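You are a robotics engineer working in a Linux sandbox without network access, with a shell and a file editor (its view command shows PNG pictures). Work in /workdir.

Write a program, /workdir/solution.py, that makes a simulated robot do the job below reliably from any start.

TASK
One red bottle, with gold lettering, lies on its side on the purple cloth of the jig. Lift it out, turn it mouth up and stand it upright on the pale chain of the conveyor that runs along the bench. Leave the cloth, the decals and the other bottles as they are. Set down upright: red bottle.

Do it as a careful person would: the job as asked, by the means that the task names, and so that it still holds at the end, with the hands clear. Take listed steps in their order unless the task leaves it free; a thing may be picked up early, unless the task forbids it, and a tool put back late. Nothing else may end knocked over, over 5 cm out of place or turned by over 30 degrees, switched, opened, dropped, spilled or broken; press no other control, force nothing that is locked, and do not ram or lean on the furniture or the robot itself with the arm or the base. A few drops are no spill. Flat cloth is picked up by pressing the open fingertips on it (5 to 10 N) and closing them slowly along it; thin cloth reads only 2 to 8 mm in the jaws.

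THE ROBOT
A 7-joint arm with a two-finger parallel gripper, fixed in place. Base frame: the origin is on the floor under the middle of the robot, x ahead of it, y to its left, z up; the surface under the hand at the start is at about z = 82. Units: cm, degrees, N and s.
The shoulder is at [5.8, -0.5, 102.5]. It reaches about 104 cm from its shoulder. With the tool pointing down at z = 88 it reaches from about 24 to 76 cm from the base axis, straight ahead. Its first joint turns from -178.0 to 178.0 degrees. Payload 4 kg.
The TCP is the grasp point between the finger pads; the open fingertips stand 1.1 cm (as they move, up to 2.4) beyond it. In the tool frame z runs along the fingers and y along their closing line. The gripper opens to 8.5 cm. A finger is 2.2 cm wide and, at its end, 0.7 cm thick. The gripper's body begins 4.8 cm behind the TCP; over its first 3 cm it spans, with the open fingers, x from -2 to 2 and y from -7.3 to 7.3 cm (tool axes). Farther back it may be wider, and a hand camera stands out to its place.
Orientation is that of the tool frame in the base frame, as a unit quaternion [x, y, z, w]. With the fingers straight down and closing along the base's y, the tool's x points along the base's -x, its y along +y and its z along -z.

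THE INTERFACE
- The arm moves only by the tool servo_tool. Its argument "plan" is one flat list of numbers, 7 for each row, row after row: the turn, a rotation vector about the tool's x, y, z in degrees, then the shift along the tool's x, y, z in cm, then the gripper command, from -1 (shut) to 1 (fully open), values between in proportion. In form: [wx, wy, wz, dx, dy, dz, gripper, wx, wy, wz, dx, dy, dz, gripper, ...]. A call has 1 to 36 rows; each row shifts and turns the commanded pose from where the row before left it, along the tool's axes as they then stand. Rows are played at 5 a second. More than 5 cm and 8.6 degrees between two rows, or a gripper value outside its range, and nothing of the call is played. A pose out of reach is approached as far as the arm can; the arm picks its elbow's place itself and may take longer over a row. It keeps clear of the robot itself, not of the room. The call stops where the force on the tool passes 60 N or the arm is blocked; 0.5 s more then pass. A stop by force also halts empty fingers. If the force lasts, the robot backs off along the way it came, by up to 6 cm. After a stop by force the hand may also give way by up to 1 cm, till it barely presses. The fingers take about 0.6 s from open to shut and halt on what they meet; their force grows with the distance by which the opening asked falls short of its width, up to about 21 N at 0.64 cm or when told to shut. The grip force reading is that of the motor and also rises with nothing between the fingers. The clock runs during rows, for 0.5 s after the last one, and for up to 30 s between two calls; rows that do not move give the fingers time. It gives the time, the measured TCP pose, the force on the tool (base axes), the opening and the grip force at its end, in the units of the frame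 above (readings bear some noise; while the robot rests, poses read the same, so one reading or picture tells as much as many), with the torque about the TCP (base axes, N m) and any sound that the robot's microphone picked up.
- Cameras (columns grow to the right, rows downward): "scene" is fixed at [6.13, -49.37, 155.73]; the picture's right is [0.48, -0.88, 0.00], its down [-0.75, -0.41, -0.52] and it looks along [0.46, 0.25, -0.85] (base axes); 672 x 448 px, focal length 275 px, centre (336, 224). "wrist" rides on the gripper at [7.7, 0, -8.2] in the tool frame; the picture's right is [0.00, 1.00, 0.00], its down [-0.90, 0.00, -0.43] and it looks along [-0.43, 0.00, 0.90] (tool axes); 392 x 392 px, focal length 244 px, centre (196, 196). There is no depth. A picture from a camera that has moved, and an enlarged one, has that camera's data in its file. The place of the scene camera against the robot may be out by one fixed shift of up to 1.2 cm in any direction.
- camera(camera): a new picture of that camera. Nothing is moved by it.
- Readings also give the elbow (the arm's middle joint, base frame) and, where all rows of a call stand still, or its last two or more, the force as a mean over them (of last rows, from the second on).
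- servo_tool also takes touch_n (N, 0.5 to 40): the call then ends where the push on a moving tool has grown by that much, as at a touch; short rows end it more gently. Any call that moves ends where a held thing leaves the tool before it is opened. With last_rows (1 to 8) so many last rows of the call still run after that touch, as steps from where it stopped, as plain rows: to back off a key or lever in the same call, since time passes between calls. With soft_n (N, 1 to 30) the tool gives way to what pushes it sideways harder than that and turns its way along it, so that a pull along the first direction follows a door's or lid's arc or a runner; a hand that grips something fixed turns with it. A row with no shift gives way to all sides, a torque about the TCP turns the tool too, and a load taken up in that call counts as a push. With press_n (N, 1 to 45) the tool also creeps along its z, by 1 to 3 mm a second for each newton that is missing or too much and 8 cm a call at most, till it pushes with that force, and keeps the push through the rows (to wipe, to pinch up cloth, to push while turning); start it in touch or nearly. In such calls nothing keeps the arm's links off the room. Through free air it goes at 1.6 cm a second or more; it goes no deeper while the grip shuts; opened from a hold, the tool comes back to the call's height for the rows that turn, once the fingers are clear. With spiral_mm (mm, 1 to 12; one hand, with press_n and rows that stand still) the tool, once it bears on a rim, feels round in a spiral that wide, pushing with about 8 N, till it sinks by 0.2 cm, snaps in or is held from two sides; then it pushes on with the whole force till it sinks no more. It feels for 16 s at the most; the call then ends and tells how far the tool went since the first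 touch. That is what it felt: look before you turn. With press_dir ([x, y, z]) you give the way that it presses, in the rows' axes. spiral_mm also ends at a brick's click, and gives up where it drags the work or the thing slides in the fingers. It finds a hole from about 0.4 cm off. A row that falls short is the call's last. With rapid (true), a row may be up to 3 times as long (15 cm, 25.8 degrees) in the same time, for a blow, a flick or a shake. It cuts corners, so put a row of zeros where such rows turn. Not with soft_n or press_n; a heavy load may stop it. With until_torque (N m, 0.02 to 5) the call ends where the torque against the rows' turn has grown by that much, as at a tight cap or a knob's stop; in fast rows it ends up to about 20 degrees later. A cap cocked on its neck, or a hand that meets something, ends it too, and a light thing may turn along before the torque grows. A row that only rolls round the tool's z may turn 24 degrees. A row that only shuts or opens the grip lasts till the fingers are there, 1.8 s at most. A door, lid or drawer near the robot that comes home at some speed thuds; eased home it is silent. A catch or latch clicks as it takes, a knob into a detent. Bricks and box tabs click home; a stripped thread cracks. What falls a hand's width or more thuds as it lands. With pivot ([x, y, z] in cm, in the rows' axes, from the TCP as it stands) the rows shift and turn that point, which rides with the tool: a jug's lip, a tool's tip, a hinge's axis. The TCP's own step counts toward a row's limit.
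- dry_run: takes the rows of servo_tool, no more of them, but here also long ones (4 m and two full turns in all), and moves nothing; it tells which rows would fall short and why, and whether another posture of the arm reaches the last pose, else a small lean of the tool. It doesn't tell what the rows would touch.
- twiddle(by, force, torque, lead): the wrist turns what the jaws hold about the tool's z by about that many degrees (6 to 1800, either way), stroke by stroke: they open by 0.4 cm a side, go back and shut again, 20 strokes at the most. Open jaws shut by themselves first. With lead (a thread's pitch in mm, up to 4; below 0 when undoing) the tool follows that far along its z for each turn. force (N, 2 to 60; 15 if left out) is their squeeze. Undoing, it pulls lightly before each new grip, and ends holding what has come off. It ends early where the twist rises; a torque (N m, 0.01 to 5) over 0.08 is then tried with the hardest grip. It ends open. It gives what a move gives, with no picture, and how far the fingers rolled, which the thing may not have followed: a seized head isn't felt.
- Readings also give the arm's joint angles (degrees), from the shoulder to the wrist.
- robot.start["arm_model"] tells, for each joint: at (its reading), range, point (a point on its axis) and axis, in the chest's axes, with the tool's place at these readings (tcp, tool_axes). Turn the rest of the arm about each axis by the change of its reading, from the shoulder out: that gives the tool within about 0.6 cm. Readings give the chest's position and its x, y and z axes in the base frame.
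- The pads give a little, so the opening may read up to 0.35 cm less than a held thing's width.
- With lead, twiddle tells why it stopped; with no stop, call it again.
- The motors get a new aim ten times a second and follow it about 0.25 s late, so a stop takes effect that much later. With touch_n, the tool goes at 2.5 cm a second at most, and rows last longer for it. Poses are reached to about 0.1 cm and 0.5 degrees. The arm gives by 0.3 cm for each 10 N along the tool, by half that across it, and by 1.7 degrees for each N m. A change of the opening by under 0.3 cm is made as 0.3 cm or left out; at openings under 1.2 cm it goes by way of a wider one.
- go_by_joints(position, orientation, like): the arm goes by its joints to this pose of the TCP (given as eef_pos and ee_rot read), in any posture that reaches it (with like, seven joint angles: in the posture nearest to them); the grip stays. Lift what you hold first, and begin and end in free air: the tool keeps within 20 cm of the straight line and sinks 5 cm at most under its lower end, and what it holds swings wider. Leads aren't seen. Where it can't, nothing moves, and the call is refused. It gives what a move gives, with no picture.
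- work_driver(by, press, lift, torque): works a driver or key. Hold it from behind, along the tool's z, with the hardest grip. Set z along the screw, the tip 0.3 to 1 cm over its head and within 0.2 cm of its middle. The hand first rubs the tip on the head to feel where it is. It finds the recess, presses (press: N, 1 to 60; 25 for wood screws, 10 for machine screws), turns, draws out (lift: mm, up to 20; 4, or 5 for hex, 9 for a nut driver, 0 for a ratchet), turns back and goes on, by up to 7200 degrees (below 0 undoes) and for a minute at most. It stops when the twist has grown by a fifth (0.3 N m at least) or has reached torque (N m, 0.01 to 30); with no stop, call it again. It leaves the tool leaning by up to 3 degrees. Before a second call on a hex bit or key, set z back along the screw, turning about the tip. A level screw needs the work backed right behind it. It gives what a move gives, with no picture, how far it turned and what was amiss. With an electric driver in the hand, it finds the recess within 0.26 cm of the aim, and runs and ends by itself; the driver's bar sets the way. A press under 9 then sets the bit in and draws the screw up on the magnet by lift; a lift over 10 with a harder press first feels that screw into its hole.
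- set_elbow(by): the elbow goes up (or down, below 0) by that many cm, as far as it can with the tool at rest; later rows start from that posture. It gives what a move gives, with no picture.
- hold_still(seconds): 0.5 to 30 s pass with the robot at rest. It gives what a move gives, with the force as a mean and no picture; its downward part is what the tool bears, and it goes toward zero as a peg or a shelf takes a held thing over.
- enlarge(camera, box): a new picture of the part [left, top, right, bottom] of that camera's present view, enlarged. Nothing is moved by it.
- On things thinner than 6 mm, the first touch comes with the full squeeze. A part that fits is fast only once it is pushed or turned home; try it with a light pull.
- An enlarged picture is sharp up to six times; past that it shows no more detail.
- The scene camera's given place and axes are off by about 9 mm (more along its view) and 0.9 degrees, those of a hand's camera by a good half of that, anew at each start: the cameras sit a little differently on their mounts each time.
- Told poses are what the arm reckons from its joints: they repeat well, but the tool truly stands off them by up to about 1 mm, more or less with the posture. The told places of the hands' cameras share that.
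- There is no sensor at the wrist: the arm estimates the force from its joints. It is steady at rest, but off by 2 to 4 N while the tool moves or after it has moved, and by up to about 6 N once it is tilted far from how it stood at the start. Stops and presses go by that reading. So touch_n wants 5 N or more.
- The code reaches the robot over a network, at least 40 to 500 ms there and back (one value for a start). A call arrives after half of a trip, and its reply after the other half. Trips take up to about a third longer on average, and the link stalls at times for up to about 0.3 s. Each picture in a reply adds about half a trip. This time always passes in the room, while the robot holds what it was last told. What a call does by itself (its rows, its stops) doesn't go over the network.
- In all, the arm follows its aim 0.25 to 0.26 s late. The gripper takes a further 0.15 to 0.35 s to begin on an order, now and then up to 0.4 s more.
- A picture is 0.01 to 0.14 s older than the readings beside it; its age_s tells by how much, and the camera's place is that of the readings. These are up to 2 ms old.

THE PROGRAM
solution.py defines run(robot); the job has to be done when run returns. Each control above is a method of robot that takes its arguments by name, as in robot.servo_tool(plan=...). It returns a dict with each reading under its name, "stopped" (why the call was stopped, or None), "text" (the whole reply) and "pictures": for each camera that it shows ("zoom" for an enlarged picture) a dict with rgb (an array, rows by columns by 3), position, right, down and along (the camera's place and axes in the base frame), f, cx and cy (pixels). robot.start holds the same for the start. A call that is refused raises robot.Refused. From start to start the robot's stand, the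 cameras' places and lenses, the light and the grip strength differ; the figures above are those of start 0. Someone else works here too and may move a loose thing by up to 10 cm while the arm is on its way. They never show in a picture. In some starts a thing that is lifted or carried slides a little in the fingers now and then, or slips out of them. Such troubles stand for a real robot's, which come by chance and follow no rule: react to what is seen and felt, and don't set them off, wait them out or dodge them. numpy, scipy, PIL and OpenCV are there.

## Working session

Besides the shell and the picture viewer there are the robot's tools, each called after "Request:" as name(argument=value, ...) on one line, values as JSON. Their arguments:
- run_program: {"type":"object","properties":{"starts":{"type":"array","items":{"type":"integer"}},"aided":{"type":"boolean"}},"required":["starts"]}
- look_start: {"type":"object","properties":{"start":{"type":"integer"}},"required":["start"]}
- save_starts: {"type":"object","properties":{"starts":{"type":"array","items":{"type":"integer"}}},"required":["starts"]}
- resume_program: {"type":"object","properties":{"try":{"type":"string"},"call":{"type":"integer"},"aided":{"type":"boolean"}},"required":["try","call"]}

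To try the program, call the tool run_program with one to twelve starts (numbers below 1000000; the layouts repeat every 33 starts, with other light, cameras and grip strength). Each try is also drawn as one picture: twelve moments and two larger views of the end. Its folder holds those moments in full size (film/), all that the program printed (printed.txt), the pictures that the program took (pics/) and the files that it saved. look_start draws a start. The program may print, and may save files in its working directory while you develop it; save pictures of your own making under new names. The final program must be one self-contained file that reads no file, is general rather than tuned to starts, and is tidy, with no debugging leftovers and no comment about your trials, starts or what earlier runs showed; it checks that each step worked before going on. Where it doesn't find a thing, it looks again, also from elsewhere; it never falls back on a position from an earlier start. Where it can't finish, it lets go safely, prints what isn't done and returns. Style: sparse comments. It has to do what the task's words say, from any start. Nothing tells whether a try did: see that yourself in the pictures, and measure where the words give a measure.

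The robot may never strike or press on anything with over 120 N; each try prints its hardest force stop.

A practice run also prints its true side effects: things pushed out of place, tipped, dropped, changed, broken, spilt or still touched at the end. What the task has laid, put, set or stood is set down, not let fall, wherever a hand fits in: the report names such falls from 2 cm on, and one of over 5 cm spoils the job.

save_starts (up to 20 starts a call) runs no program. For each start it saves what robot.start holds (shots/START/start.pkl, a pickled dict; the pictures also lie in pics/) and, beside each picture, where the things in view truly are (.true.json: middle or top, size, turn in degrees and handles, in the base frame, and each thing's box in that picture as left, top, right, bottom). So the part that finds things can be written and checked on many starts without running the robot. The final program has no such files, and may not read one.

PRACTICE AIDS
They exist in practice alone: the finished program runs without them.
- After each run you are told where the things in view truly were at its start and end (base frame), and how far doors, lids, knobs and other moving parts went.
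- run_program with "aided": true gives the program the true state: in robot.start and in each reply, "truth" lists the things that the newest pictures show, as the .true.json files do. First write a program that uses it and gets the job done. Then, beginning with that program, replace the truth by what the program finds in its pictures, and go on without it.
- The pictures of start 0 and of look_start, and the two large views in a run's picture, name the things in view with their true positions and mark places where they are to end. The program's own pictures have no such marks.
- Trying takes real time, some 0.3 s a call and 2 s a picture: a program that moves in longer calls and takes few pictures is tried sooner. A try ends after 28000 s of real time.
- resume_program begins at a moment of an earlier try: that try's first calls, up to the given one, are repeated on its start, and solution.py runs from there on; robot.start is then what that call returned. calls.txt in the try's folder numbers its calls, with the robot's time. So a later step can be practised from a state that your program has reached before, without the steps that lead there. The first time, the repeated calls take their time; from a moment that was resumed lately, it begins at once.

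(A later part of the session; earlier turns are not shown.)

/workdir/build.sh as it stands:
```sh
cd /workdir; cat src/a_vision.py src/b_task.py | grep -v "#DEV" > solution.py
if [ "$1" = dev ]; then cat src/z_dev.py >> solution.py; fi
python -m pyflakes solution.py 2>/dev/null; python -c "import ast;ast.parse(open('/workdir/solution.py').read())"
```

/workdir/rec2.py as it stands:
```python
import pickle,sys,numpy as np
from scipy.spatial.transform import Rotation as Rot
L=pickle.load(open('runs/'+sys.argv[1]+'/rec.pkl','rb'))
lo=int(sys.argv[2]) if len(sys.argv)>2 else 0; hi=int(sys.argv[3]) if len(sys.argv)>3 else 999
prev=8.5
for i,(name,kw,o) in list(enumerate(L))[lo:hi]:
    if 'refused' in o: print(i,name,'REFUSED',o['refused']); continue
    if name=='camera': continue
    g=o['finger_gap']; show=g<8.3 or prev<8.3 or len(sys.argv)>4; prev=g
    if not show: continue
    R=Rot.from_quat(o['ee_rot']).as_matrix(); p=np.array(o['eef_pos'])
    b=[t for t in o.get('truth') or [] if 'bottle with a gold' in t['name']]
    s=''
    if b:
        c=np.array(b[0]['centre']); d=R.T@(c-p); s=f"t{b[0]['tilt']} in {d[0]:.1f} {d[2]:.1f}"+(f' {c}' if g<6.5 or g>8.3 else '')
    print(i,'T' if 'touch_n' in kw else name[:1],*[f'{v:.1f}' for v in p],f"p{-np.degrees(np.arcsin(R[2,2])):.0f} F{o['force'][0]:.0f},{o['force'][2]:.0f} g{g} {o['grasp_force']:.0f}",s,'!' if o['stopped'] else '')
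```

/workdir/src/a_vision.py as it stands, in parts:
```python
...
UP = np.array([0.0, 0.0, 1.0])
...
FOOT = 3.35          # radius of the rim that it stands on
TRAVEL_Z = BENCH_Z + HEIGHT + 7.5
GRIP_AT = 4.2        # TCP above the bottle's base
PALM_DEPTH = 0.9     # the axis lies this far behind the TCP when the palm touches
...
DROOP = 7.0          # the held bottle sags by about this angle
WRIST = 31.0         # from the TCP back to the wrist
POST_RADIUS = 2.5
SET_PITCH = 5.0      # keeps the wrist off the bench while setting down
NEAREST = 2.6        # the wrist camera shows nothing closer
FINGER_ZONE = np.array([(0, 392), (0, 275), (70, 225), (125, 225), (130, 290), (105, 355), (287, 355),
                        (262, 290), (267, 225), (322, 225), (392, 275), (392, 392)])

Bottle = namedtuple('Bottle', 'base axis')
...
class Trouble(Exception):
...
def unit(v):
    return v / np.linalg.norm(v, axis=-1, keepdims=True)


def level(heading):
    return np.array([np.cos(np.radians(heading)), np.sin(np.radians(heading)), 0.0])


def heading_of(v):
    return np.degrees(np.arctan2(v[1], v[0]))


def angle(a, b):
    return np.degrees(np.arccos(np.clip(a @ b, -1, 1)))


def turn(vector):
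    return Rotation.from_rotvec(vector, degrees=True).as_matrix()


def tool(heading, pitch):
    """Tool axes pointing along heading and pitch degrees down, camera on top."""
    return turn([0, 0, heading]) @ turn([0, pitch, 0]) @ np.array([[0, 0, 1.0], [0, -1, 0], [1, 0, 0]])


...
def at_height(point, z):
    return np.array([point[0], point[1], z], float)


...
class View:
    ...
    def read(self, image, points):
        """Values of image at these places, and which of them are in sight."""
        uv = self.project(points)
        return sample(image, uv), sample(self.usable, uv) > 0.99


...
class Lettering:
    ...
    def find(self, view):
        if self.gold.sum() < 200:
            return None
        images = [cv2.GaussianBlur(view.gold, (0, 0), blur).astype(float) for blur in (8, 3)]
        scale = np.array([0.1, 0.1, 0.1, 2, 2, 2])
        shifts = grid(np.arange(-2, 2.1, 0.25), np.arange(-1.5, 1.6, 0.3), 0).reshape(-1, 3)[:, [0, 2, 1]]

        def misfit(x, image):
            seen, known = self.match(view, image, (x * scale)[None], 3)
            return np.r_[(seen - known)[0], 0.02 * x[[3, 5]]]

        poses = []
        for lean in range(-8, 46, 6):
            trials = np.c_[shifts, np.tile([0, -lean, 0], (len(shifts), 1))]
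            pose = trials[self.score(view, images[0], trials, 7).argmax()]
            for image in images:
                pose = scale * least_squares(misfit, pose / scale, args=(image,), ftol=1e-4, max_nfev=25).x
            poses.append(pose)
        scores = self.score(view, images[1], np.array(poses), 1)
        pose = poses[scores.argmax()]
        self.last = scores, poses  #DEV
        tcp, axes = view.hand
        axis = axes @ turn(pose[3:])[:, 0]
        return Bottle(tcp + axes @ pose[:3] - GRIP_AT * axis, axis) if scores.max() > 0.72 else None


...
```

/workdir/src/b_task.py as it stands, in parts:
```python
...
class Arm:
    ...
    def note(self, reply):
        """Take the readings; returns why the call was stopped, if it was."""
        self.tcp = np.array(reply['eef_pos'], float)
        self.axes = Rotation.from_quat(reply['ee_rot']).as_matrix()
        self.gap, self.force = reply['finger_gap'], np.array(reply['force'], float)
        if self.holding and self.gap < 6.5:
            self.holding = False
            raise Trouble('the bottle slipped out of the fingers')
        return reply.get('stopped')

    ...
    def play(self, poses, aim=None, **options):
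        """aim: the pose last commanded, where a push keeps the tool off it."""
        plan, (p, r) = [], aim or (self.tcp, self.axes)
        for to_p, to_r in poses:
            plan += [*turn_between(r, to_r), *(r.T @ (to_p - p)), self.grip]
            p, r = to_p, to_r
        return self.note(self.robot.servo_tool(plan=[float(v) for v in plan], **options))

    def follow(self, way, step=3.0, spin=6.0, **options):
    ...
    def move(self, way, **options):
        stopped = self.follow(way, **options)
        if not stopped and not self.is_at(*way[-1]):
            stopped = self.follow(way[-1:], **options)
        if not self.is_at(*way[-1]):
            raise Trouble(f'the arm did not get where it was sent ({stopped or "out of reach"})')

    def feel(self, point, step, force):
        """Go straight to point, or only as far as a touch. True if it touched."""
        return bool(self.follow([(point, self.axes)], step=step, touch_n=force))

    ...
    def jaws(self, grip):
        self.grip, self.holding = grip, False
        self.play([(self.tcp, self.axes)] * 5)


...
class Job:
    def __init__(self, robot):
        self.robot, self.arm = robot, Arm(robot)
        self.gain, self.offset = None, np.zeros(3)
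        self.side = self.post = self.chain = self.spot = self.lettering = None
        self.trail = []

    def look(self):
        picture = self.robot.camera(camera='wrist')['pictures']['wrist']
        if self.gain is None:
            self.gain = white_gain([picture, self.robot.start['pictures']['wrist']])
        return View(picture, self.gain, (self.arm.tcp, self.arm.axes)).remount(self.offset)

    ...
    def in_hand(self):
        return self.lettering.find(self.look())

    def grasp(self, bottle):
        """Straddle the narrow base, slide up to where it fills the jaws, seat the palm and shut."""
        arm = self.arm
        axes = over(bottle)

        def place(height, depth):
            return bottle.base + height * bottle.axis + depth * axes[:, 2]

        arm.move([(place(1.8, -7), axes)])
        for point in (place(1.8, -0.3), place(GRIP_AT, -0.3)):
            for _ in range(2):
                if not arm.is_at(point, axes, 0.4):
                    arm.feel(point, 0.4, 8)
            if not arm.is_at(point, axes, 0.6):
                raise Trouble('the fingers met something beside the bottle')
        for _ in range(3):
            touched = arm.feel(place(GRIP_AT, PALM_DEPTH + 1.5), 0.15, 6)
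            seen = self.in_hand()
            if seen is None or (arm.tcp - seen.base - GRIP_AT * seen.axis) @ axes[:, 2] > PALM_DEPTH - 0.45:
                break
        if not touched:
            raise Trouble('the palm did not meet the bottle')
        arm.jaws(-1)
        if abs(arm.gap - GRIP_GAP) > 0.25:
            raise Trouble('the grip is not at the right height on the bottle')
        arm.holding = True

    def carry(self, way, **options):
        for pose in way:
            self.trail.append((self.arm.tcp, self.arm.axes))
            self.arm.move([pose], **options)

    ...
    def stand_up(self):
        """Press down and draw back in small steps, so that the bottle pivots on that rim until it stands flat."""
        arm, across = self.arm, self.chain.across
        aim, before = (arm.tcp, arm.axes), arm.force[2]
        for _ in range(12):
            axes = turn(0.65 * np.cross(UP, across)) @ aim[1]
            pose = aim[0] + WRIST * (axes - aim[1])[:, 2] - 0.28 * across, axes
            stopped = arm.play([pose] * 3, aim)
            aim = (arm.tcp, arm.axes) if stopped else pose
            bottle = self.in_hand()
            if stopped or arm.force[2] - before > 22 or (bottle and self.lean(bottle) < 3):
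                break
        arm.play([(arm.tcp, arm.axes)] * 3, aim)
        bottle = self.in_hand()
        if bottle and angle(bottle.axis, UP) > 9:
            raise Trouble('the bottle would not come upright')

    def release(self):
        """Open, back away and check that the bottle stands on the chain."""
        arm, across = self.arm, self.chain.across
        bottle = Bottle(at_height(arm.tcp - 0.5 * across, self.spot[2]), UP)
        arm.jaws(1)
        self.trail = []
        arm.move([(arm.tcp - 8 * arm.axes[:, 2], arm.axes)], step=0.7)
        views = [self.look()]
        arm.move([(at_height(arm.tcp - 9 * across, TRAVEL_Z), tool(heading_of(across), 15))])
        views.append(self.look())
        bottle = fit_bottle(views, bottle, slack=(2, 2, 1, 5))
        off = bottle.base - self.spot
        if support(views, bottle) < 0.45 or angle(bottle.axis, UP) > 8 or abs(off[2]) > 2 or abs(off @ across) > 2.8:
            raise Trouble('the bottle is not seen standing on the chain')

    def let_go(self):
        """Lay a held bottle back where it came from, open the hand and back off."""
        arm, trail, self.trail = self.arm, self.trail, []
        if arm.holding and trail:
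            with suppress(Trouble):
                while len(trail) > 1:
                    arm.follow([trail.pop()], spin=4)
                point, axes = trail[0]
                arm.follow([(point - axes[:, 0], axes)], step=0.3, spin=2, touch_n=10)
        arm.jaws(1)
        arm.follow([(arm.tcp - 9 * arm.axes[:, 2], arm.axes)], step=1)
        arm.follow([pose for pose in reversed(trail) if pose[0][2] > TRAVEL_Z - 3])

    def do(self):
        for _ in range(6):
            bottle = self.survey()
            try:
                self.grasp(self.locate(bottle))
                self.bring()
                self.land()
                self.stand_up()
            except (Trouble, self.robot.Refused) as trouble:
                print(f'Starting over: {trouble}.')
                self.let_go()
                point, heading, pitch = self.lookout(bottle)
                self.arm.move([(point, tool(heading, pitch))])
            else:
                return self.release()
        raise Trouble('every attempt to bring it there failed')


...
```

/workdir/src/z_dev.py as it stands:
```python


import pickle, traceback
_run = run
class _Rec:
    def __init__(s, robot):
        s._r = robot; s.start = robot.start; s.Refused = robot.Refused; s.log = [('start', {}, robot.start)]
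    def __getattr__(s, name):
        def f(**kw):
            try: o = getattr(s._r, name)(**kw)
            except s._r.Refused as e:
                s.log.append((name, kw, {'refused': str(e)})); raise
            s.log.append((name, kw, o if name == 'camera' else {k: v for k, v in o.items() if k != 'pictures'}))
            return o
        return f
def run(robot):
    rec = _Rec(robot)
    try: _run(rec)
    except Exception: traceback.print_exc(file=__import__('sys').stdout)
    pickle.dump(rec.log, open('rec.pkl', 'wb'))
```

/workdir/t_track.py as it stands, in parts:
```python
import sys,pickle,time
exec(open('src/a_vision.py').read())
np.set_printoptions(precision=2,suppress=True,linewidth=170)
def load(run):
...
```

```bash
cd /workdir && python rec2.py 015_start13; python rec2.py 015_start10
```

```text
29 s 19.5 -55.7 87.6 p89 F2,-2 g7.88 37 t89 in 6.2 -0.8 
30 s 18.4 -55.6 93.3 p89 F1,7 g5.6 38 t89 in 5.6 4.8 [ 24.1 -55.7  88.6] !
31 s 18.4 -55.6 93.4 p89 F2,-0 g8.5 0 t89 in 5.6 4.7 [ 24.1 -55.7  88.7] 
62 s 18.0 -55.6 87.7 p89 F-0,2 g7.84 38 t89 in 6.1 -0.8 
63 s 17.0 -55.6 92.7 p90 F1,-8 g7.84 37 t96 in 6.2 -0.3 
64 s 14.0 -55.5 99.3 p55 F4,-10 g7.84 38 t61 in 6.1 -0.3 
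65 s 15.4 -55.7 109.3 p15 F3,-11 g7.84 36 t26 in 6.2 0.3 
66 s 20.0 -38.1 110.3 p5 F4,-10 g7.84 37 t16 in 6.2 0.3 
67 s 73.7 -38.3 110.2 p5 F2,-9 g7.77 35 t31 in 6.3 2.5 
68 s 73.7 -38.4 110.3 p5 F3,-9 g7.77 35 t31 in 6.3 2.5 
69 s 73.6 -38.1 97.5 p5 F4,-10 g7.77 34 t31 in 6.3 2.4 
71 s 75.9 -38.1 92.5 p5 F2,-11 g7.77 35 t31 in 6.3 2.5 
73 T 75.6 -38.2 89.9 p5 F-1,-6 g7.77 35 t31 in 6.3 2.5 !
74 s 75.5 -38.1 89.8 p6 F2,-6 g7.77 35 t32 in 6.3 2.5 
76 s 75.2 -38.1 89.8 p6 F4,2 g7.77 35 t31 in 6.3 2.5 
78 s 75.0 -38.1 89.8 p6 F5,6 g7.77 34 t32 in 6.3 2.4 
80 s 74.7 -38.1 89.8 p6 F4,9 g7.77 35 t32 in 6.3 2.4 
82 s 74.4 -38.2 89.8 p7 F3,11 g7.77 35 t32 in 6.4 2.4 
84 s 74.2 -38.2 89.8 p7 F2,14 g7.77 35 t33 in 6.3 2.5 
86 s 73.9 -38.2 89.8 p7 F4,18 g7.77 35 t33 in 6.3 2.5 
88 s 74.0 -38.1 89.8 p7 F3,-4 g7.77 35 t33 in 6.3 2.5 
90 s 73.6 -38.2 110.2 p5 F3,-9 g7.77 34 t35 in 6.2 3.0 
91 s 20.0 -38.2 110.0 p5 F4,-10 g7.63 37 t46 in 6.1 4.2 
92 s 15.4 -55.7 109.3 p15 F1,-10 g7.63 38 t55 in 6.1 4.3 
93 s 13.9 -55.4 99.4 p55 F3,-7 g7.59 37 t99 in 6.0 4.6 
94 s 17.0 -55.6 92.9 p89 F-0,-1 g7.56 36 t113 in 7.3 2.7 
95 T 16.9 -55.6 88.5 p89 F2,-3 g7.53 34 t90 in 8.2 0.0 !
96 s 16.9 -55.5 88.5 p89 F2,-2 g8.5 0 t89 in 8.1 0.0 [ 25.  -55.7  88.6] 
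127 s 18.9 -55.6 87.7 p90 F2,1 g7.84 38 t89 in 6.2 -0.9 
128 s 17.8 -55.5 92.7 p90 F0,-6 g7.84 37 t97 in 6.2 -0.1 
129 s 14.8 -55.4 99.1 p55 F0,-10 g7.84 37 t62 in 6.2 -0.1 
130 s 16.4 -55.6 109.3 p15 F3,-11 g7.84 37 t22 in 6.1 -0.2 
131 s 20.8 -38.1 110.3 p6 F4,-12 g7.84 37 t13 in 6.2 -0.2 
132 s 73.3 -38.1 110.5 p5 F2,-12 g7.84 37 t12 in 6.2 -0.2 
133 s 73.4 -38.1 110.5 p5 F2,-12 g7.84 38 t12 in 6.2 -0.2 
134 s 73.5 -38.0 97.5 p5 F3,-8 g7.84 38 t12 in 6.1 -0.2 
136 s 75.0 -38.1 92.7 p5 F2,-11 g7.77 35 t16 in 6.5 0.4 
138 T 75.3 -38.1 89.8 p6 F3,-6 g7.77 35 t16 in 6.5 0.4 !
139 s 75.0 -38.1 89.8 p5 F4,-1 g7.77 35 t16 in 6.5 0.4 
141 s 74.7 -38.2 89.7 p5 F3,1 g7.77 35 t12 in 6.6 -0.1 
143 s 74.3 -38.1 89.2 p6 F4,1 g7.77 35 t0 in 6.5 -1.2 
145 s 74.3 -38.1 89.2 p6 F4,-5 g7.77 34 t0 in 6.5 -1.1 
147 s 74.3 -38.1 89.2 p6 F2,-3 g8.5 0 t0 in 6.5 -1.2 [ 73.8 -38.1  95.8] 
29 s 19.5 -60.7 87.5 p88 F0,3 g7.92 33 t89 in 6.2 -0.8 
30 s 18.4 -60.7 94.4 p88 F-2,19 g2.64 28 t89 in 6.5 6.1 [ 25.1 -60.7  88.5] !
31 s 18.4 -60.9 94.7 p88 F0,1 g8.52 0 t90 in 6.5 6.5 [ 25.1 -60.7  88.5] 
62 s 19.0 -60.7 87.6 p88 F0,1 g7.92 32 t90 in 6.2 -0.7 
63 s 17.9 -60.8 92.6 p89 F-1,-0 g6.84 0 t89 in 6.4 4.2 !
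64 s 15.0 -60.7 99.1 p55 F0,-1 g0.0 24 t89 in 1.8 14.1 [ 24.6 -60.8  88.6] 
65 s 14.9 -60.6 99.1 p55 F1,-0 g8.52 0 t89 in 1.9 14.1 [ 24.6 -60.8  88.6] 
96 s 18.3 -60.7 87.6 p88 F1,0 g7.84 33 t89 in 6.4 -0.7 
97 s 17.3 -60.7 92.6 p88 F0,-6 g7.84 33 t94 in 6.3 -0.4 
98 s 14.2 -60.7 99.1 p55 F1,-6 g7.84 32 t61 in 6.3 -0.3 
99 s 15.8 -60.6 109.2 p15 F0,-6 g7.84 32 t21 in 6.3 -0.2 
100 s 20.5 -43.3 110.3 p5 F1,-6 g7.8 32 t15 in 6.3 0.5 
101 s 72.9 -43.8 110.3 p5 F2,-5 g7.8 32 t16 in 6.3 0.4 
102 s 73.0 -43.8 110.3 p5 F2,-5 g7.8 32 t15 in 6.3 0.4 
103 s 73.2 -43.8 98.1 p5 F0,-5 g7.8 31 t19 in 6.3 1.0 
105 s 75.0 -43.7 93.2 p5 F0,-6 g7.8 32 t19 in 6.4 1.0 
107 T 75.1 -43.8 90.0 p5 F0,-1 g7.8 31 t19 in 6.3 1.0 !
108 s 74.8 -43.8 90.0 p5 F0,4 g7.8 32 t19 in 6.3 0.9 
110 s 74.5 -43.7 90.0 p6 F1,7 g7.8 31 t20 in 6.3 1.0 
112 s 74.3 -43.7 90.0 p6 F-0,10 g7.8 31 t20 in 6.3 1.0 
114 s 73.8 -43.8 89.2 p7 F1,5 g7.76 30 t0 in 6.6 -1.0 
116 s 73.8 -43.8 89.2 p7 F1,0 g7.76 30 t0 in 6.6 -1.0 
118 s 73.8 -43.8 89.1 p7 F1,0 g8.52 0 t0 in 6.7 -0.9 [ 73.7 -43.6  95.8] 
```

```bash
cd /workdir && cat > cloth.py <<'E'
import pickle,sys,numpy as np
for run in sys.argv[1:]:
    L=pickle.load(open('runs/'+run+'/rec.pkl','rb')); print(run); last=None; first=None
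    for i,(name,kw,o) in enumerate(L):
        c=[t for t in o.get('truth') or [] if 'purple' in t['name']]
        if not c: continue
        k=[k for k in c[0] if 'corner' in k][0]
        v=np.array([c[0]['centre']]+c[0][k])
        if first is None: first=v
        if last is None or np.abs(v-last).max()>0.5: print(' ',i,(v-first)[0].round(1),np.linalg.norm(v-first,axis=1)[1:].round(1)); last=v
E
python cloth.py 015_start6 015_start13 015_start10 015_start7 015_start12; python - <<'E'
import sys; sys.argv=['x']
exec(open('/workdir/t_track.py').read().split("if __name__")[0])
V,off,sc=load('015_start6')
from PIL import Image
print([v.i for v in V])
d={v.i:v for v in V}
pick=[21,54,86,102,132]
pick=[min(d,key=lambda i:abs(i-p)) for p in pick]
Image.fromarray(np.hstack([d[i].picture['rgb'] for i in pick])).resize((1600,320)).save('/workdir/tmp/m.png'); print(pick)
E
```

```text
015_start6
  4 [0. 0. 0.] [0. 0. 0. 0.]
  30 [ 0.   0.1 -0.1] [1.  0.4 0.6 0.2]
  61 [ 0.1  0.  -0.1] [0.4 0.6 0.6 0.1]
  95 [ 0.2  0.  -0.1] [1.2 0.6 0.6 0.2]
  107 [ 4.8  0.  -0.2] [4.  5.1 4.5 3.9]
  108 [ 6.   0.  -0.1] [4.3 6.5 5.7 4.8]
  141 [ 5.4  0.  -0.1] [4.3 5.8 5.1 4.4]
015_start13
  4 [0. 0. 0.] [0. 0. 0. 0.]
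  63 [ 0.1  0.1 -0.1] [1.1 0.6 0.3 0.2]
  94 [ 0.9 -0.1 -0.1] [0.8 0.6 1.1 1. ]
015_start10
  4 [0. 0. 0.] [0. 0. 0. 0.]
  97 [ 0.2  0.  -0.1] [1.  0.3 0.3 0.4]
015_start7
  0 [0. 0. 0.] [0. 0. 0. 0.]
  30 [ 0.   0.1 -0.1] [1.  0.4 0.6 0.2]
015_start12
  4 [0. 0. 0.] [0. 0. 0. 0.]
  30 [ 0.   0.  -0.1] [1.  0.4 0.6 0.3]
[6, 9, 12, 15, 21, 23, 28, 37, 39, 42, 44, 46, 48, 50, 52, 54, 56, 71, 74, 77, 80, 86, 88, 93, 102, 117, 120, 123, 126, 132, 134, 139, 148, 150, 153, 155, 157, 159, 161, 163, 166, 168]
[21, 54, 86, 102, 132]
```

View /workdir/tmp/m.png

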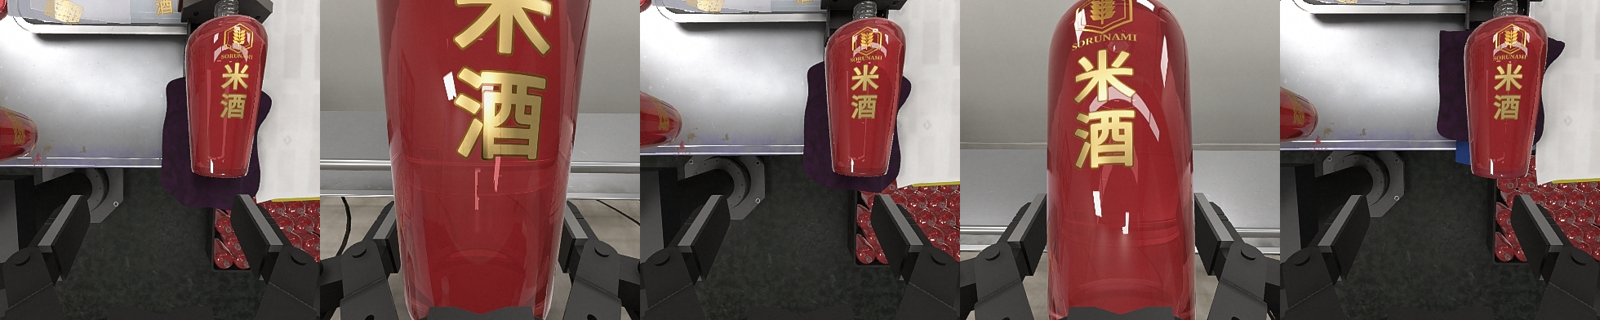

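```bash
cd /workdir && ls runs/015_start7/film/ && python - <<'E'
import pickle
L=pickle.load(open('runs/015_start10/rec.pkl','rb')); print(L[63][2]['stopped']); print(L[30][2]['stopped'])
from PIL import Image
import glob
f=sorted(glob.glob('runs/015_start7/film/*'))
ims=[Image.open(f[i]).convert('RGB') for i in (7,8)]
print(ims[0].size)
W=Image.new('RGB',(ims[0].width*2,ims[0].height)); W.paste(ims[0],(0,0)); W.paste(ims[1],(ims[0].width,0)); W.thumbnail((1500,800)); W.save('tmp/m.png')
E
grep -h -i laser shots/0/pics/*.true.json shots/*/pics/*.true.json | head -0; python - <<'E'
import json,glob
seen={}
for f in glob.glob('/workdir/shots/*/pics/*.true.json'):
    d=json.load(open(f)); d=d['things'] if isinstance(d,dict) else d
    ch=[t for t in d if 'gold name' in t['name'] and 'bottle' in t['name']]
    if not ch or abs(ch[0]['centre'][0]-30.7)>1: continue
    for t in d:
        if 'laser' in t['name'] or 'jig' in t['name']: seen[t['name']]={k:v for k,v in t.items() if k in('centre','size','top','yaw')}
print(seen)
E
```

```text
00_0s.png
01_7s.png
02_22s.png
03_28s.png
04_39s.png
05_46s.png
06_57s.png
07_63s.png
08_76s.png
09_83s.png
10_94s.png
11_94s.png
stopped in row 8: the held thing left the tool; the commanded pose is now the measured one
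stopped in row 8: the held thing left the tool; the commanded pose is now the measured one
(640, 400)
{'laser switch': {'centre': [38.5, -46.9, 130.3]}, 'laser plug': {'centre': [50.6, -47.1, 128.5], 'size': [3.6, 4.0, 4.9], 'yaw': 90.0}, 'laser cord': {'centre': [52.4, -44.9, 139.8]}}
```

View /workdir/tmp/m.png

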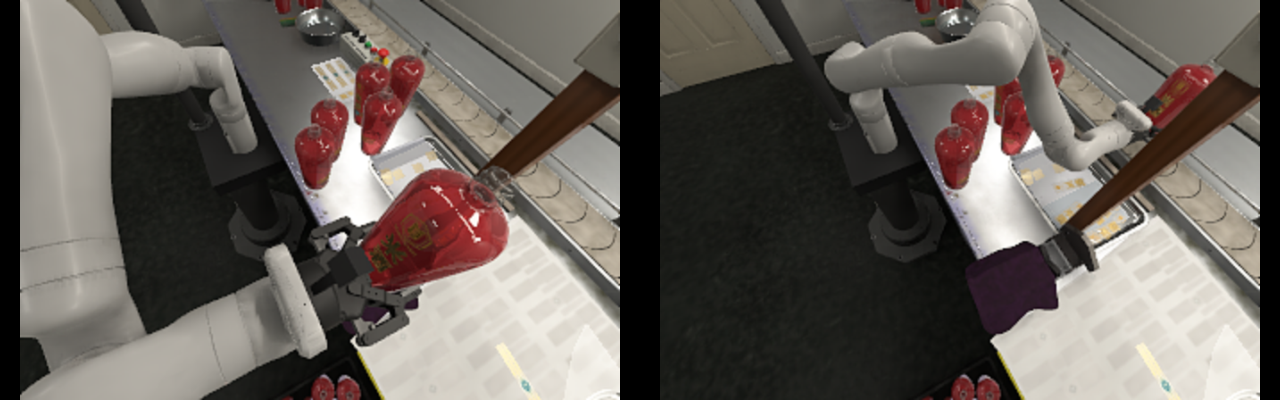

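```bash
cd /workdir && python - <<'E'
s=open('src/a_vision.py').read()
s=s.replace("for lean in range(-8, 46, 6):","for lean in range(-8, 60, 6):")
s=s.replace("np.arange(-2, 2.1, 0.25), np.arange(-1.5, 1.6, 0.3)","np.arange(-2.5, 2.6, 0.25), np.arange(-1.5, 1.6, 0.3)")
s=s.replace("SET_PITCH = 5.0      # keeps the wrist off the bench while setting down\n","SET_PITCH = 5.0      # keeps the wrist off the bench while setting down\nCARRY_PITCH = -12.0  # lets the carried bottle lean against the palm\nMOST_LEAN = 36.0     # beyond this, pressing the bottle down does not right it\n")
open('src/a_vision.py','w').write(s)
s=open('src/b_task.py').read()
s=s.replace("self.gap < 6.5","self.gap < 7.1")
s=s.replace("self.side = self.post = self.chain = self.spot = self.lettering = None","self.side = self.post = self.chain = self.spot = self.home = self.lettering = None")
s=s.replace('''        return self.lettering.find(self.look())
''','''        return self.lettering.find(self.look())

    def held(self):
        """The bottle in the hand as it is seen, or else as it usually hangs there."""
        arm = self.arm
        axis = arm.axes @ turn([0, -DROOP, 0])[:, 0]
        return self.in_hand() or Bottle(arm.tcp - PALM_DEPTH * arm.axes[:, 2] - GRIP_AT * axis, axis)
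''')
s=s.replace("        arm.holding = True\n","        arm.holding, self.home = True, bottle\n")
a=s.index("    def carry(self, way"); b=s.index("    def release(self):")
s=s[:a]+'''    def lift(self):
        """Lift the bottle out of the jig and turn it mouth up."""
        arm, start, heading = self.arm, self.arm.tcp, heading_of(self.home.axis)
        back = -level(heading)
        arm.move([(start + 0.7 * back + 5 * UP, arm.axes)], step=0.7)
        arm.move([(start + 4 * back + 11.5 * UP, tool(heading, 55))], spin=4)
        arm.move([(at_height(start + 2.5 * back, TRAVEL_Z - 1), tool(heading, 15))], spin=4)
        self.check_lean(self.held())

    def carry(self, point, pitch, **options):
        self.trail.append((self.arm.tcp, self.arm.axes))
        self.arm.move([(point, tool(heading_of(self.chain.across), pitch))], **options)

    def bring(self):
        """Carry the bottle along the free lane until it hangs over the chain."""
        arm, across = self.arm, self.chain.across
        entry = self.spot + ((arm.tcp - self.spot) @ across + 4.5) * across
        self.carry(at_height(entry, TRAVEL_Z + 6), CARRY_PITCH, spin=4)
        self.carry(at_height(self.spot, TRAVEL_Z + 6), CARRY_PITCH)
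        arm.note(self.robot.set_elbow(by=20))
        self.carry(self.spot + 1.6 * across + 9 * UP, 0, step=2)

    def lean(self, bottle):
        """Degrees by which the bottle leans away from the hand."""
        return np.degrees(np.arctan2(bottle.axis @ self.chain.across, bottle.axis[2]))

    def check_lean(self, bottle):
        if angle(bottle.axis, self.arm.axes[:, 0]) + SET_PITCH > MOST_LEAN:
            raise Trouble('the bottle has turned too far in the fingers')

    def land(self):
        """Lower the sagging bottle until the far rim of its base meets the chain."""
        arm, across = self.arm, self.chain.across
        bottle = self.held()
        self.check_lean(bottle)
        axes = tool(heading_of(across), SET_PITCH)
        rim = bottle.base + FOOT * unit(across - (across @ bottle.axis) * bottle.axis)
        landing = self.spot + 1.6 * across + (axes @ arm.axes.T @ (arm.tcp - rim))[2] * UP
        arm.move([(landing + 2.2 * UP, axes)], step=1.5)
        for _ in range(4):
            touched = arm.feel(landing - 2 * UP, 0.25, 7)
            if arm.tcp[2] < landing[2] + 1:
                break
        if not touched or arm.tcp[2] > landing[2] + 1.7:
            raise Trouble('the bottle did not meet the chain where it should')

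    def stand_up(self):
        """Press down and draw back in small steps, so that the bottle pivots on that rim until it stands flat."""
        arm, across = self.arm, self.chain.across
        aim, before = (arm.tcp, arm.axes), arm.force[2]
        for _ in range(8):
            bottle = self.in_hand()
            lean = self.lean(bottle) if bottle else 25
            if lean < 5 or arm.force[2] - before > 36:
                break
            axes = turn(0.04 * max(lean, 12) * np.cross(UP, across)) @ aim[1]
            pose = aim[0] + WRIST * (axes - aim[1])[:, 2] - 0.3 * across, axes
            aim = (arm.tcp, arm.axes) if arm.play([pose] * 3, aim) else pose
        arm.play([(arm.tcp, arm.axes)] * 3, aim)
        bottle = self.in_hand()
        if bottle and angle(bottle.axis, UP) > 9:
            raise Trouble('the bottle would not come upright')

'''+s[b:]
s=s.replace('''            aim = (arm.tcp, arm.axes) if arm.play([pose] * 3, aim) else pose
''','''            stopped = arm.play([pose] * 3, aim)
            aim = (arm.tcp, arm.axes) if stopped else pose
''')
a=s.index("    def let_go(self):"); b=s.index("    def do(self):")
s=s[:a]+'''    def lay_back(self):
        """Lay the bottle down where it lay, however it has turned in the fingers."""
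        arm, home = self.arm, self.home
        heading = heading_of(home.axis)
        while self.trail:
            arm.follow([self.trail.pop()], spin=4)
        for raised, back, up in ((30, 3.5, 10), (0, 0.8, 5), (0, 0.4, 2)):
            bottle = self.held()
            axes = tool(heading, min(89 - raised - angle(bottle.axis, arm.axes[:, 0]), 90))
            point = home.base - back * home.axis + up * UP + axes @ arm.axes.T @ (arm.tcp - bottle.base)
            arm.follow([(point, axes)], step=1.5, spin=4)
        for _ in range(4):
            if arm.tcp[2] > point[2] - up + 0.5:
                arm.feel(point - (up + 0.7) * UP, 0.25, 8)

    def let_go(self):
        """Lay a held bottle back, open the hand and return to the jig."""
        arm = self.arm
        if arm.holding:
            with suppress(Trouble):
                self.lay_back()
        arm.jaws(1)
        arm.follow([(arm.tcp - 9 * arm.axes[:, 2], arm.axes)], step=1)
        while self.trail:
            arm.follow([self.trail.pop()])

'''+s[b:]
s=s.replace("                self.bring()\n","                self.lift()\n                self.bring()\n")
open('src/b_task.py','w').write(s)
E
sh build.sh dev; python t_track.py 015_start6 2>&1 | cut -c1-60 | sed -n '3,4p;13,18p'
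```

```text
   28 tilt 89.3 90 [0.06 0.   0.06] [0.96 0.96 0.96 0.96 0.9
   37 tilt 21.9 23 [-0.08 -0.06  0.07] [0.96 0.96 0.96 0.96 
   56 tilt 30.2 32 [-0.04 -0.08  0.13] [0.95 0.95 0.95 0.75 
 fit 88 [-0.04  0.04  0.15] [ 1.   -0.01  0.03] 1.0
   93 tilt 88.7 89 [-0.04  0.04  0.03] [0.95 0.95 0.95 0.95 
   102 tilt 47.7 48 [-0.02  0.02  0.07] [0.86 0.86 0.86 0.86
 fit 134 [-0.09  0.03  0.21] [ 1.   -0.02  0.04] 0.88
   139 tilt 88.8 90 [-0.12  0.03  0.05] [0.96 0.96 0.96 0.96
```

Request:
run_program(starts=[6,13,5], aided=true)

```text
start 6: the program ran to its end; ended at 118 s after 52 calls; force stops 0; side effects: none; picture: runs/016_start6/film.png
truly, at the start (base frame, cm): red bottle with a gold name middle [30.7, -50.7, 88.5], turned -91.0 degrees; conveyor chain middle [78.5, -16.5, 84.4], turned -90.0 degrees; banded red bottle middle [50.0, -5.5, 92.4], turned -80.0 degrees; banded red bottle middle [60.5, -7.0, 92.4], turned -110.0 degrees; red bottle with a crooked band middle [45.8, -16.9, 92.4], turned -150.0 degrees; emergency stop middle [66.1, 11.2, 90.9], slid to 0.0 (shut 0.0, open 0.9); banded red bottle middle [32.5, -13.3, 92.4], turned 82.0 degrees; gold name decal middle [52.6, 7.8, 82.0], its own corners [[47.6, 9.3, 82.0], [47.8, 5.7, 82.0], [57.6, 6.2, 82.0], [57.4, 9.8, 82.0]], 100% lying open; red stop key middle [66.1, 16.6, 89.3], slid to -0.0 (shut 0.0, open 0.6); film with spare decals middle [52.8, 16.5, 82.0], its own corners [[46.1, 28.5, 82.0], [46.1, 4.5, 82.0], [59.6, 4.5, 82.0], [59.6, 28.5, 82.0]], 100% lying open; gold band decal middle [48.3, 19.5, 82.0], its own corners [[46.7, 26.9, 82.0], [47.3, 11.9, 82.0], [49.9, 12.0, 82.0], [49.3, 27.0, 82.0]], 100% lying open; gold band decal middle [52.6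, 19.5, 82.0], its own corners [[51.3, 27.0, 82.0], [51.3, 12.0, 82.0], [53.9, 12.0, 82.0], [53.9, 27.0, 82.0]], 100% lying open; green start key middle [66.1, 20.4, 89.3], slid to -0.0 (shut 0.0, open 0.6); flaked band decal middle [56.9, 19.5, 82.0], its own corners [[55.9, 27.0, 82.0], [55.3, 12.0, 82.0], [57.9, 11.9, 82.0], [58.5, 26.9, 82.0]], 100% lying open; banded red bottle middle [25.3, -19.9, 92.4], turned 88.0 degrees; conveyor main switch middle [66.1, 29.3, 89.0], turned to 90.0 degrees (shut 0.0, open 90.0)
truly, at the end (base frame, cm): red bottle with a gold name middle [78.9, -33.6, 95.8], turned -90.0 degrees; conveyor chain middle [78.5, -16.5, 84.4], turned -90.0 degrees; square gold decal middle [54.0, -29.8, 82.6], its own corners [[52.8, -27.9, 82.8], [52.1, -31.0, 82.6], [55.2, -31.7, 82.5], [55.9, -28.6, 82.7]], 100% lying open; gold name decal middle [53.4, -35.9, 82.5], its own corners [[57.8, -38.6, 82.5], [58.5, -35.1, 82.5], [48.9, -33.1, 82.5], [48.2, -36.6, 82.5]], 100% lying open; clear film sheet middle [52.2, -30.8, 82.8], its own corners [[43.6, -24.0, 83.6], [42.1, -38.3, 82.5], [61.2, -37.8, 82.5], [61.8, -23.3, 83.7]], 100% lying open; steel decal tray middle [52.6, -37.9, 82.9], turned -90.0 degrees; clear film sheet middle [51.4, -27.7, 83.0], its own corners [[42.2, -21.0, 84.2], [42.2, -34.7, 82.5], [60.0, -33.6, 82.5], [61.2, -21.4, 84.1]], 100% lying open; tray liner middle [52.5, -40.4, 82.5], its own corners [[43.9, -31.0, 82.5], [43.8, -49.2, 82.5], [61.0, -50.3, 82.4], [61.4, -31.1, 82.4]], 100% lying open; red bottle with a crooked band middle [45.8, -16.9, 92.4], turned -150.0 degrees; tray liner middle [51.9, -40.6, 82.4], its own corners [[43.0, -31.0, 82.4], [43.0, -49.6, 82.4], [60.5, -50.6, 82.4], [60.9, -31.0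, 82.4]], 100% lying open; tray liner middle [51.9, -40.8, 82.4], its own corners [[42.0, -31.0, 82.4], [42.0, -50.0, 82.4], [61.5, -51.0, 82.4], [61.9, -31.0, 82.4]], 100% lying open; square gold decal middle [47.3, -29.0, 82.7], its own corners [[45.6, -27.5, 82.9], [45.8, -30.7, 82.6], [49.0, -30.5, 82.6], [48.8, -27.3, 82.9]], 100% lying open; banded red bottle middle [60.5, -7.0, 92.4], turned -110.0 degrees; gold name decal middle [48.0, -42.9, 82.5], its own corners [[42.9, -41.8, 82.4], [43.4, -45.3, 82.5], [53.1, -44.0, 82.5], [52.6, -40.4, 82.5]], 100% lying open; laser cord middle [52.4, -44.9, 139.8]; gold name decal middle [55.5, -50.9, 82.5], its own corners [[50.2, -50.5, 82.5], [51.3, -53.9, 82.9], [60.6, -51.3, 82.4], [59.7, -47.8, 82.6]], 100% lying open
truly, parts that move: emergency stop slides from 0 (shut) to 9 (open) mm: 0 at the start, 0 to 0 on the way, 0 at the end; red stop key slides from 0 (shut) to 6 (open) mm: -0 at the start, -0 to -0 on the way, -0 at the end; green start key slides from 0 (shut) to 6 (open) mm: -0 at the start, -0 to -0 on the way, -0 at the end; conveyor main switch turns from 0 (shut) to 90 (open) degrees: 90 at the start, 90 to 90 on the way, 90 at the end; laser switch turns from -25 (shut) to 25 (open) degrees: 25 at the start, 25 to 25 on the way, 25 at the end
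Done: the red bottle stands upright on the chain.

start 13: the program ran to its end; ended at 107 s after 48 calls; force stops 0; side effects: none; picture: runs/016_start13/film.png
truly, at the start (base frame, cm): red bottle with a gold name middle [25.7, -55.7, 88.5], turned -91.0 degrees; conveyor chain middle [73.5, -21.5, 84.4], turned -90.0 degrees; banded red bottle middle [20.3, -24.9, 92.4], turned 88.0 degrees; banded red bottle middle [27.5, -18.3, 92.4], turned 82.0 degrees; red bottle with a crooked band middle [40.8, -21.9, 92.4], turned -150.0 degrees; square gold decal middle [39.1, -32.4, 82.9], its own corners [[38.1, -30.4, 83.3], [37.1, -33.4, 82.7], [40.2, -34.3, 82.6], [41.1, -31.3, 83.1]], 100% lying open; square gold decal middle [38.5, -34.3, 82.7], its own corners [[37.7, -32.2, 82.9], [36.4, -35.1, 82.6], [39.4, -36.4, 82.5], [40.7, -33.5, 82.8]], 100% lying open; square gold decal middle [42.3, -34.0, 82.7], its own corners [[40.6, -32.5, 82.9], [40.8, -35.7, 82.6], [44.0, -35.5, 82.6], [43.8, -32.3, 82.9]], 100% lying open; clear film sheet middle [46.4, -32.7, 83.0], its own corners [[37.2, -26.0, 84.2], [37.2, -39.7, 82.5], [55.0, -38.6, 82.5], [56.2, -26.4, 84.1]], 100% lying open; clear film sheet middle [47.2, -35.8, 82.8], its own corners [[38.6, -29.0, 83.6], [37.1, -43.3, 82.5], [56.2, -42.8, 82.5], [56.8, -28.3, 83.7]], 100% lying open; laser switch middle [33.5, -51.9, 130.3], turned to 25.0 degrees (shut -25.0, open 25.0); square gold decal middle [49.0, -34.8, 82.6], its own corners [[47.8, -32.9, 82.8], [47.1, -36.0, 82.6], [50.2, -36.7, 82.5], [50.9, -33.6, 82.7]], 100% lying open; gold name decal middle [43.0, -47.9, 82.5], its own corners [[37.9, -46.8, 82.4], [38.4, -50.3, 82.5], [48.1, -49.0, 82.5], [47.6, -45.4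, 82.5]], 100% lying open; gold name decal middle [48.4, -40.9, 82.5], its own corners [[52.8, -43.6, 82.5], [53.5, -40.1, 82.5], [43.9, -38.1, 82.5], [43.2, -41.6, 82.5]], 100% lying open; steel decal tray middle [47.6, -42.9, 82.9], turned -90.0 degrees; banded red bottle middle [45.0, -10.5, 92.4], turned -80.0 degrees
truly, at the end (base frame, cm): red bottle with a gold name middle [74.3, -38.2, 95.8], turned -99.0 degrees; conveyor chain middle [73.5, -21.5, 84.4], turned -90.0 degrees; square gold decal middle [49.0, -34.8, 82.6], its own corners [[47.8, -32.9, 82.8], [47.1, -36.0, 82.6], [50.2, -36.7, 82.5], [50.9, -33.6, 82.7]], 100% lying open; gold name decal middle [48.4, -40.9, 82.5], its own corners [[52.8, -43.6, 82.5], [53.5, -40.1, 82.5], [43.9, -38.1, 82.5], [43.2, -41.6, 82.5]], 100% lying open; clear film sheet middle [47.2, -35.8, 82.8], its own corners [[38.6, -29.0, 83.6], [37.1, -43.3, 82.5], [56.2, -42.8, 82.5], [56.8, -28.3, 83.7]], 100% lying open; steel decal tray middle [47.6, -42.9, 82.9], turned -90.0 degrees; clear film sheet middle [46.4, -32.7, 83.0], its own corners [[37.2, -26.0, 84.2], [37.2, -39.7, 82.5], [55.0, -38.6, 82.5], [56.2, -26.4, 84.1]], 100% lying open; red bottle with a crooked band middle [40.8, -21.9, 92.4], turned -150.0 degrees; tray liner middle [47.5, -45.4, 82.5], its own corners [[38.8, -36.0, 82.5], [38.8, -54.2, 82.5], [56.0, -55.3, 82.4], [56.4, -36.1, 82.4]], 100% lying open; tray liner middle [46.9, -45.6, 82.4], its own corners [[38.0, -36.0, 82.4], [38.0, -54.6, 82.4], [55.5, -55.6, 82.4], [55.9, -36.0, 82.4]], 100% lying open; tray liner middle [46.9, -45.8, 82.4], its own corners [[37.0, -36.0, 82.4], [37.0, -55.0, 82.4], [56.5, -56.0, 82.4], [56.9, -36.0, 82.4]], 100% lying open; square gold decal middle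 [42.3, -34.0, 82.7], its own corners [[40.6, -32.5, 82.9], [40.8, -35.7, 82.6], [44.0, -35.5, 82.6], [43.8, -32.3, 82.9]], 100% lying open; banded red bottle middle [55.5, -12.0, 92.4], turned -110.0 degrees; gold name decal middle [43.0, -47.9, 82.5], its own corners [[37.9, -46.8, 82.4], [38.4, -50.3, 82.5], [48.1, -49.0, 82.5], [47.6, -45.4, 82.5]], 100% lying open; laser cord middle [47.4, -49.9, 139.8]; gold name decal middle [50.4, -55.9, 82.5], its own corners [[45.2, -55.5, 82.5], [46.3, -58.9, 82.9], [55.6, -56.3, 82.4], [54.7, -52.8, 82.6]], 100% lying open
truly, parts that move: laser switch turns from -25 (shut) to 25 (open) degrees: 25 at the start, 25 to 25 on the way, 25 at the end
Done: the red bottle stands upright on the chain.

start 5: the program ran to its end; ended at 104 s after 52 calls; force stops 0; side effects: none; picture: runs/016_start5/film.png
truly, at the start (base frame, cm): red bottle with a gold name middle [25.7, -55.7, 88.5], turned -91.0 degrees; conveyor chain middle [73.5, -21.5, 84.4], turned -90.0 degrees; banded red bottle middle [45.0, -10.5, 92.4], turned -80.0 degrees; banded red bottle middle [55.5, -12.0, 92.4], turned -110.0 degrees; emergency stop middle [61.1, 6.2, 90.9], slid to 0.0 (shut 0.0, open 0.9); red stop key middle [61.1, 11.6, 89.3], slid to -0.0 (shut 0.0, open 0.6); gold name decal middle [47.6, 2.8, 82.0], its own corners [[42.6, 4.3, 82.0], [42.8, 0.7, 82.0], [52.6, 1.2, 82.0], [52.4, 4.8, 82.0]], 100% lying open; red bottle with a crooked band middle [40.8, -21.9, 92.4], turned -150.0 degrees; green start key middle [61.1, 15.4, 89.3], slid to -0.0 (shut 0.0, open 0.6); film with spare decals middle [47.8, 11.5, 82.0], its own corners [[41.1, 23.5, 82.0], [41.0, -0.5, 82.0], [54.5, -0.5, 82.0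], [54.6, 23.5, 82.0]], 100% lying open; gold band decal middle [47.6, 14.5, 82.0], its own corners [[46.3, 22.0, 82.0], [46.3, 7.0, 82.0], [48.9, 7.0, 82.0], [48.9, 22.0, 82.0]], 100% lying open; gold band decal middle [43.3, 14.5, 82.0], its own corners [[41.7, 21.9, 82.0], [42.3, 7.0, 82.0], [44.9, 7.0, 82.0], [44.3, 22.0, 82.0]], 100% lying open; flaked band decal middle [51.9, 14.5, 82.0], its own corners [[50.9, 22.0, 82.0], [50.3, 7.0, 82.0], [52.9, 6.9, 82.0], [53.5, 21.9, 82.0]], 100% lying open; speed dial middle [61.1, 19.7, 89.0], turned to 90.0 degrees (shut 0.0, open 180.0); banded red bottle middle [27.5, -18.3, 92.4], turned 82.0 degrees; conveyor main switch middle [61.1, 24.3, 89.0], turned to 90.0 degrees (shut 0.0, open 90.0)
truly, at the end (base frame, cm): red bottle with a gold name middle [73.6, -37.4, 95.8], turned -87.0 degrees; conveyor chain middle [73.5, -21.5, 84.4], turned -90.0 degrees; square gold decal middle [55.1, -33.0, 82.8], its own corners [[53.6, -31.3, 83.1], [53.4, -34.4, 82.6], [56.6, -34.6, 82.6], [56.8, -31.5, 83.0]], 100% lying open; square gold decal middle [49.0, -34.8, 82.6], its own corners [[47.8, -32.9, 82.8], [47.1, -36.0, 82.6], [50.2, -36.7, 82.5], [50.9, -33.6, 82.7]], 100% lying open; gold name decal middle [48.4, -40.9, 82.5], its own corners [[52.8, -43.6, 82.5], [53.5, -40.1, 82.5], [43.9, -38.1, 82.5], [43.2, -41.6, 82.5]], 100% lying open; clear film sheet middle [47.2, -35.8, 82.8], its own corners [[38.6, -29.0, 83.6], [37.1, -43.3, 82.5], [56.2, -42.8, 82.5], [56.8, -28.3, 83.7]], 100% lying open; red bottle with a crooked band middle [40.8, -21.9, 92.4], turned -150.0 degrees; clear film sheet middle [46.4, -32.7, 83.0], its own corners [[37.2, -26.0, 84.2], [37.2, -39.7, 82.5], [55.0, -38.6, 82.5], [56.2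, -26.4, 84.1]], 100% lying open; steel decal tray middle [47.6, -42.9, 82.9], turned -90.0 degrees; tray liner middle [47.5, -45.4, 82.5], its own corners [[38.8, -36.0, 82.5], [38.8, -54.2, 82.5], [56.0, -55.3, 82.4], [56.4, -36.1, 82.4]], 100% lying open; tray liner middle [46.9, -45.6, 82.4], its own corners [[38.0, -36.0, 82.4], [38.0, -54.6, 82.4], [55.5, -55.6, 82.4], [55.9, -36.0, 82.4]], 100% lying open; tray liner middle [46.9, -45.8, 82.4], its own corners [[37.0, -36.0, 82.4], [37.0, -55.0, 82.4], [56.5, -56.0, 82.4], [56.9, -36.0, 82.4]], 100% lying open; square gold decal middle [42.3, -34.0, 82.7], its own corners [[40.6, -32.5, 82.9], [40.8, -35.7, 82.6], [44.0, -35.5, 82.6], [43.8, -32.3, 82.9]], 100% lying open; gold name decal middle [51.6, -52.1, 82.5], its own corners [[46.4, -51.3, 82.5], [47.1, -54.8, 82.5], [56.7, -53.0, 82.7], [56.1, -49.5, 82.5]], 100% lying open; banded red bottle middle [55.5, -12.0, 92.4], turned -110.0 degrees; gold name decal middle [43.0, -47.9, 82.5], its own corners [[37.9, -46.8, 82.4], [38.4, -50.3, 82.5], [48.1, -49.0, 82.5], [47.6, -45.4, 82.5]], 100% lying open
truly, parts that move: emergency stop slides from 0 (shut) to 9 (open) mm: 0 at the start, 0 to 0 on the way, 0 at the end; red stop key slides from 0 (shut) to 6 (open) mm: -0 at the start, -0 to -0 on the way, -0 at the end; green start key slides from 0 (shut) to 6 (open) mm: -0 at the start, -0 to -0 on the way, -0 at the end; speed dial turns from 0 (shut) to 180 (open) degrees: 90 at the start, 90 to 90 on the way, 90 at the end; conveyor main switch turns from 0 (shut) to 90 (open) degrees: 90 at the start, 90 to 90 on the way, 90 at the end; laser switch turns from -25 (shut) to 25 (open) degrees: 25 at the start, 25 to 25 on the way, 25 at the end
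Done: the red bottle stands upright on the chain.
```

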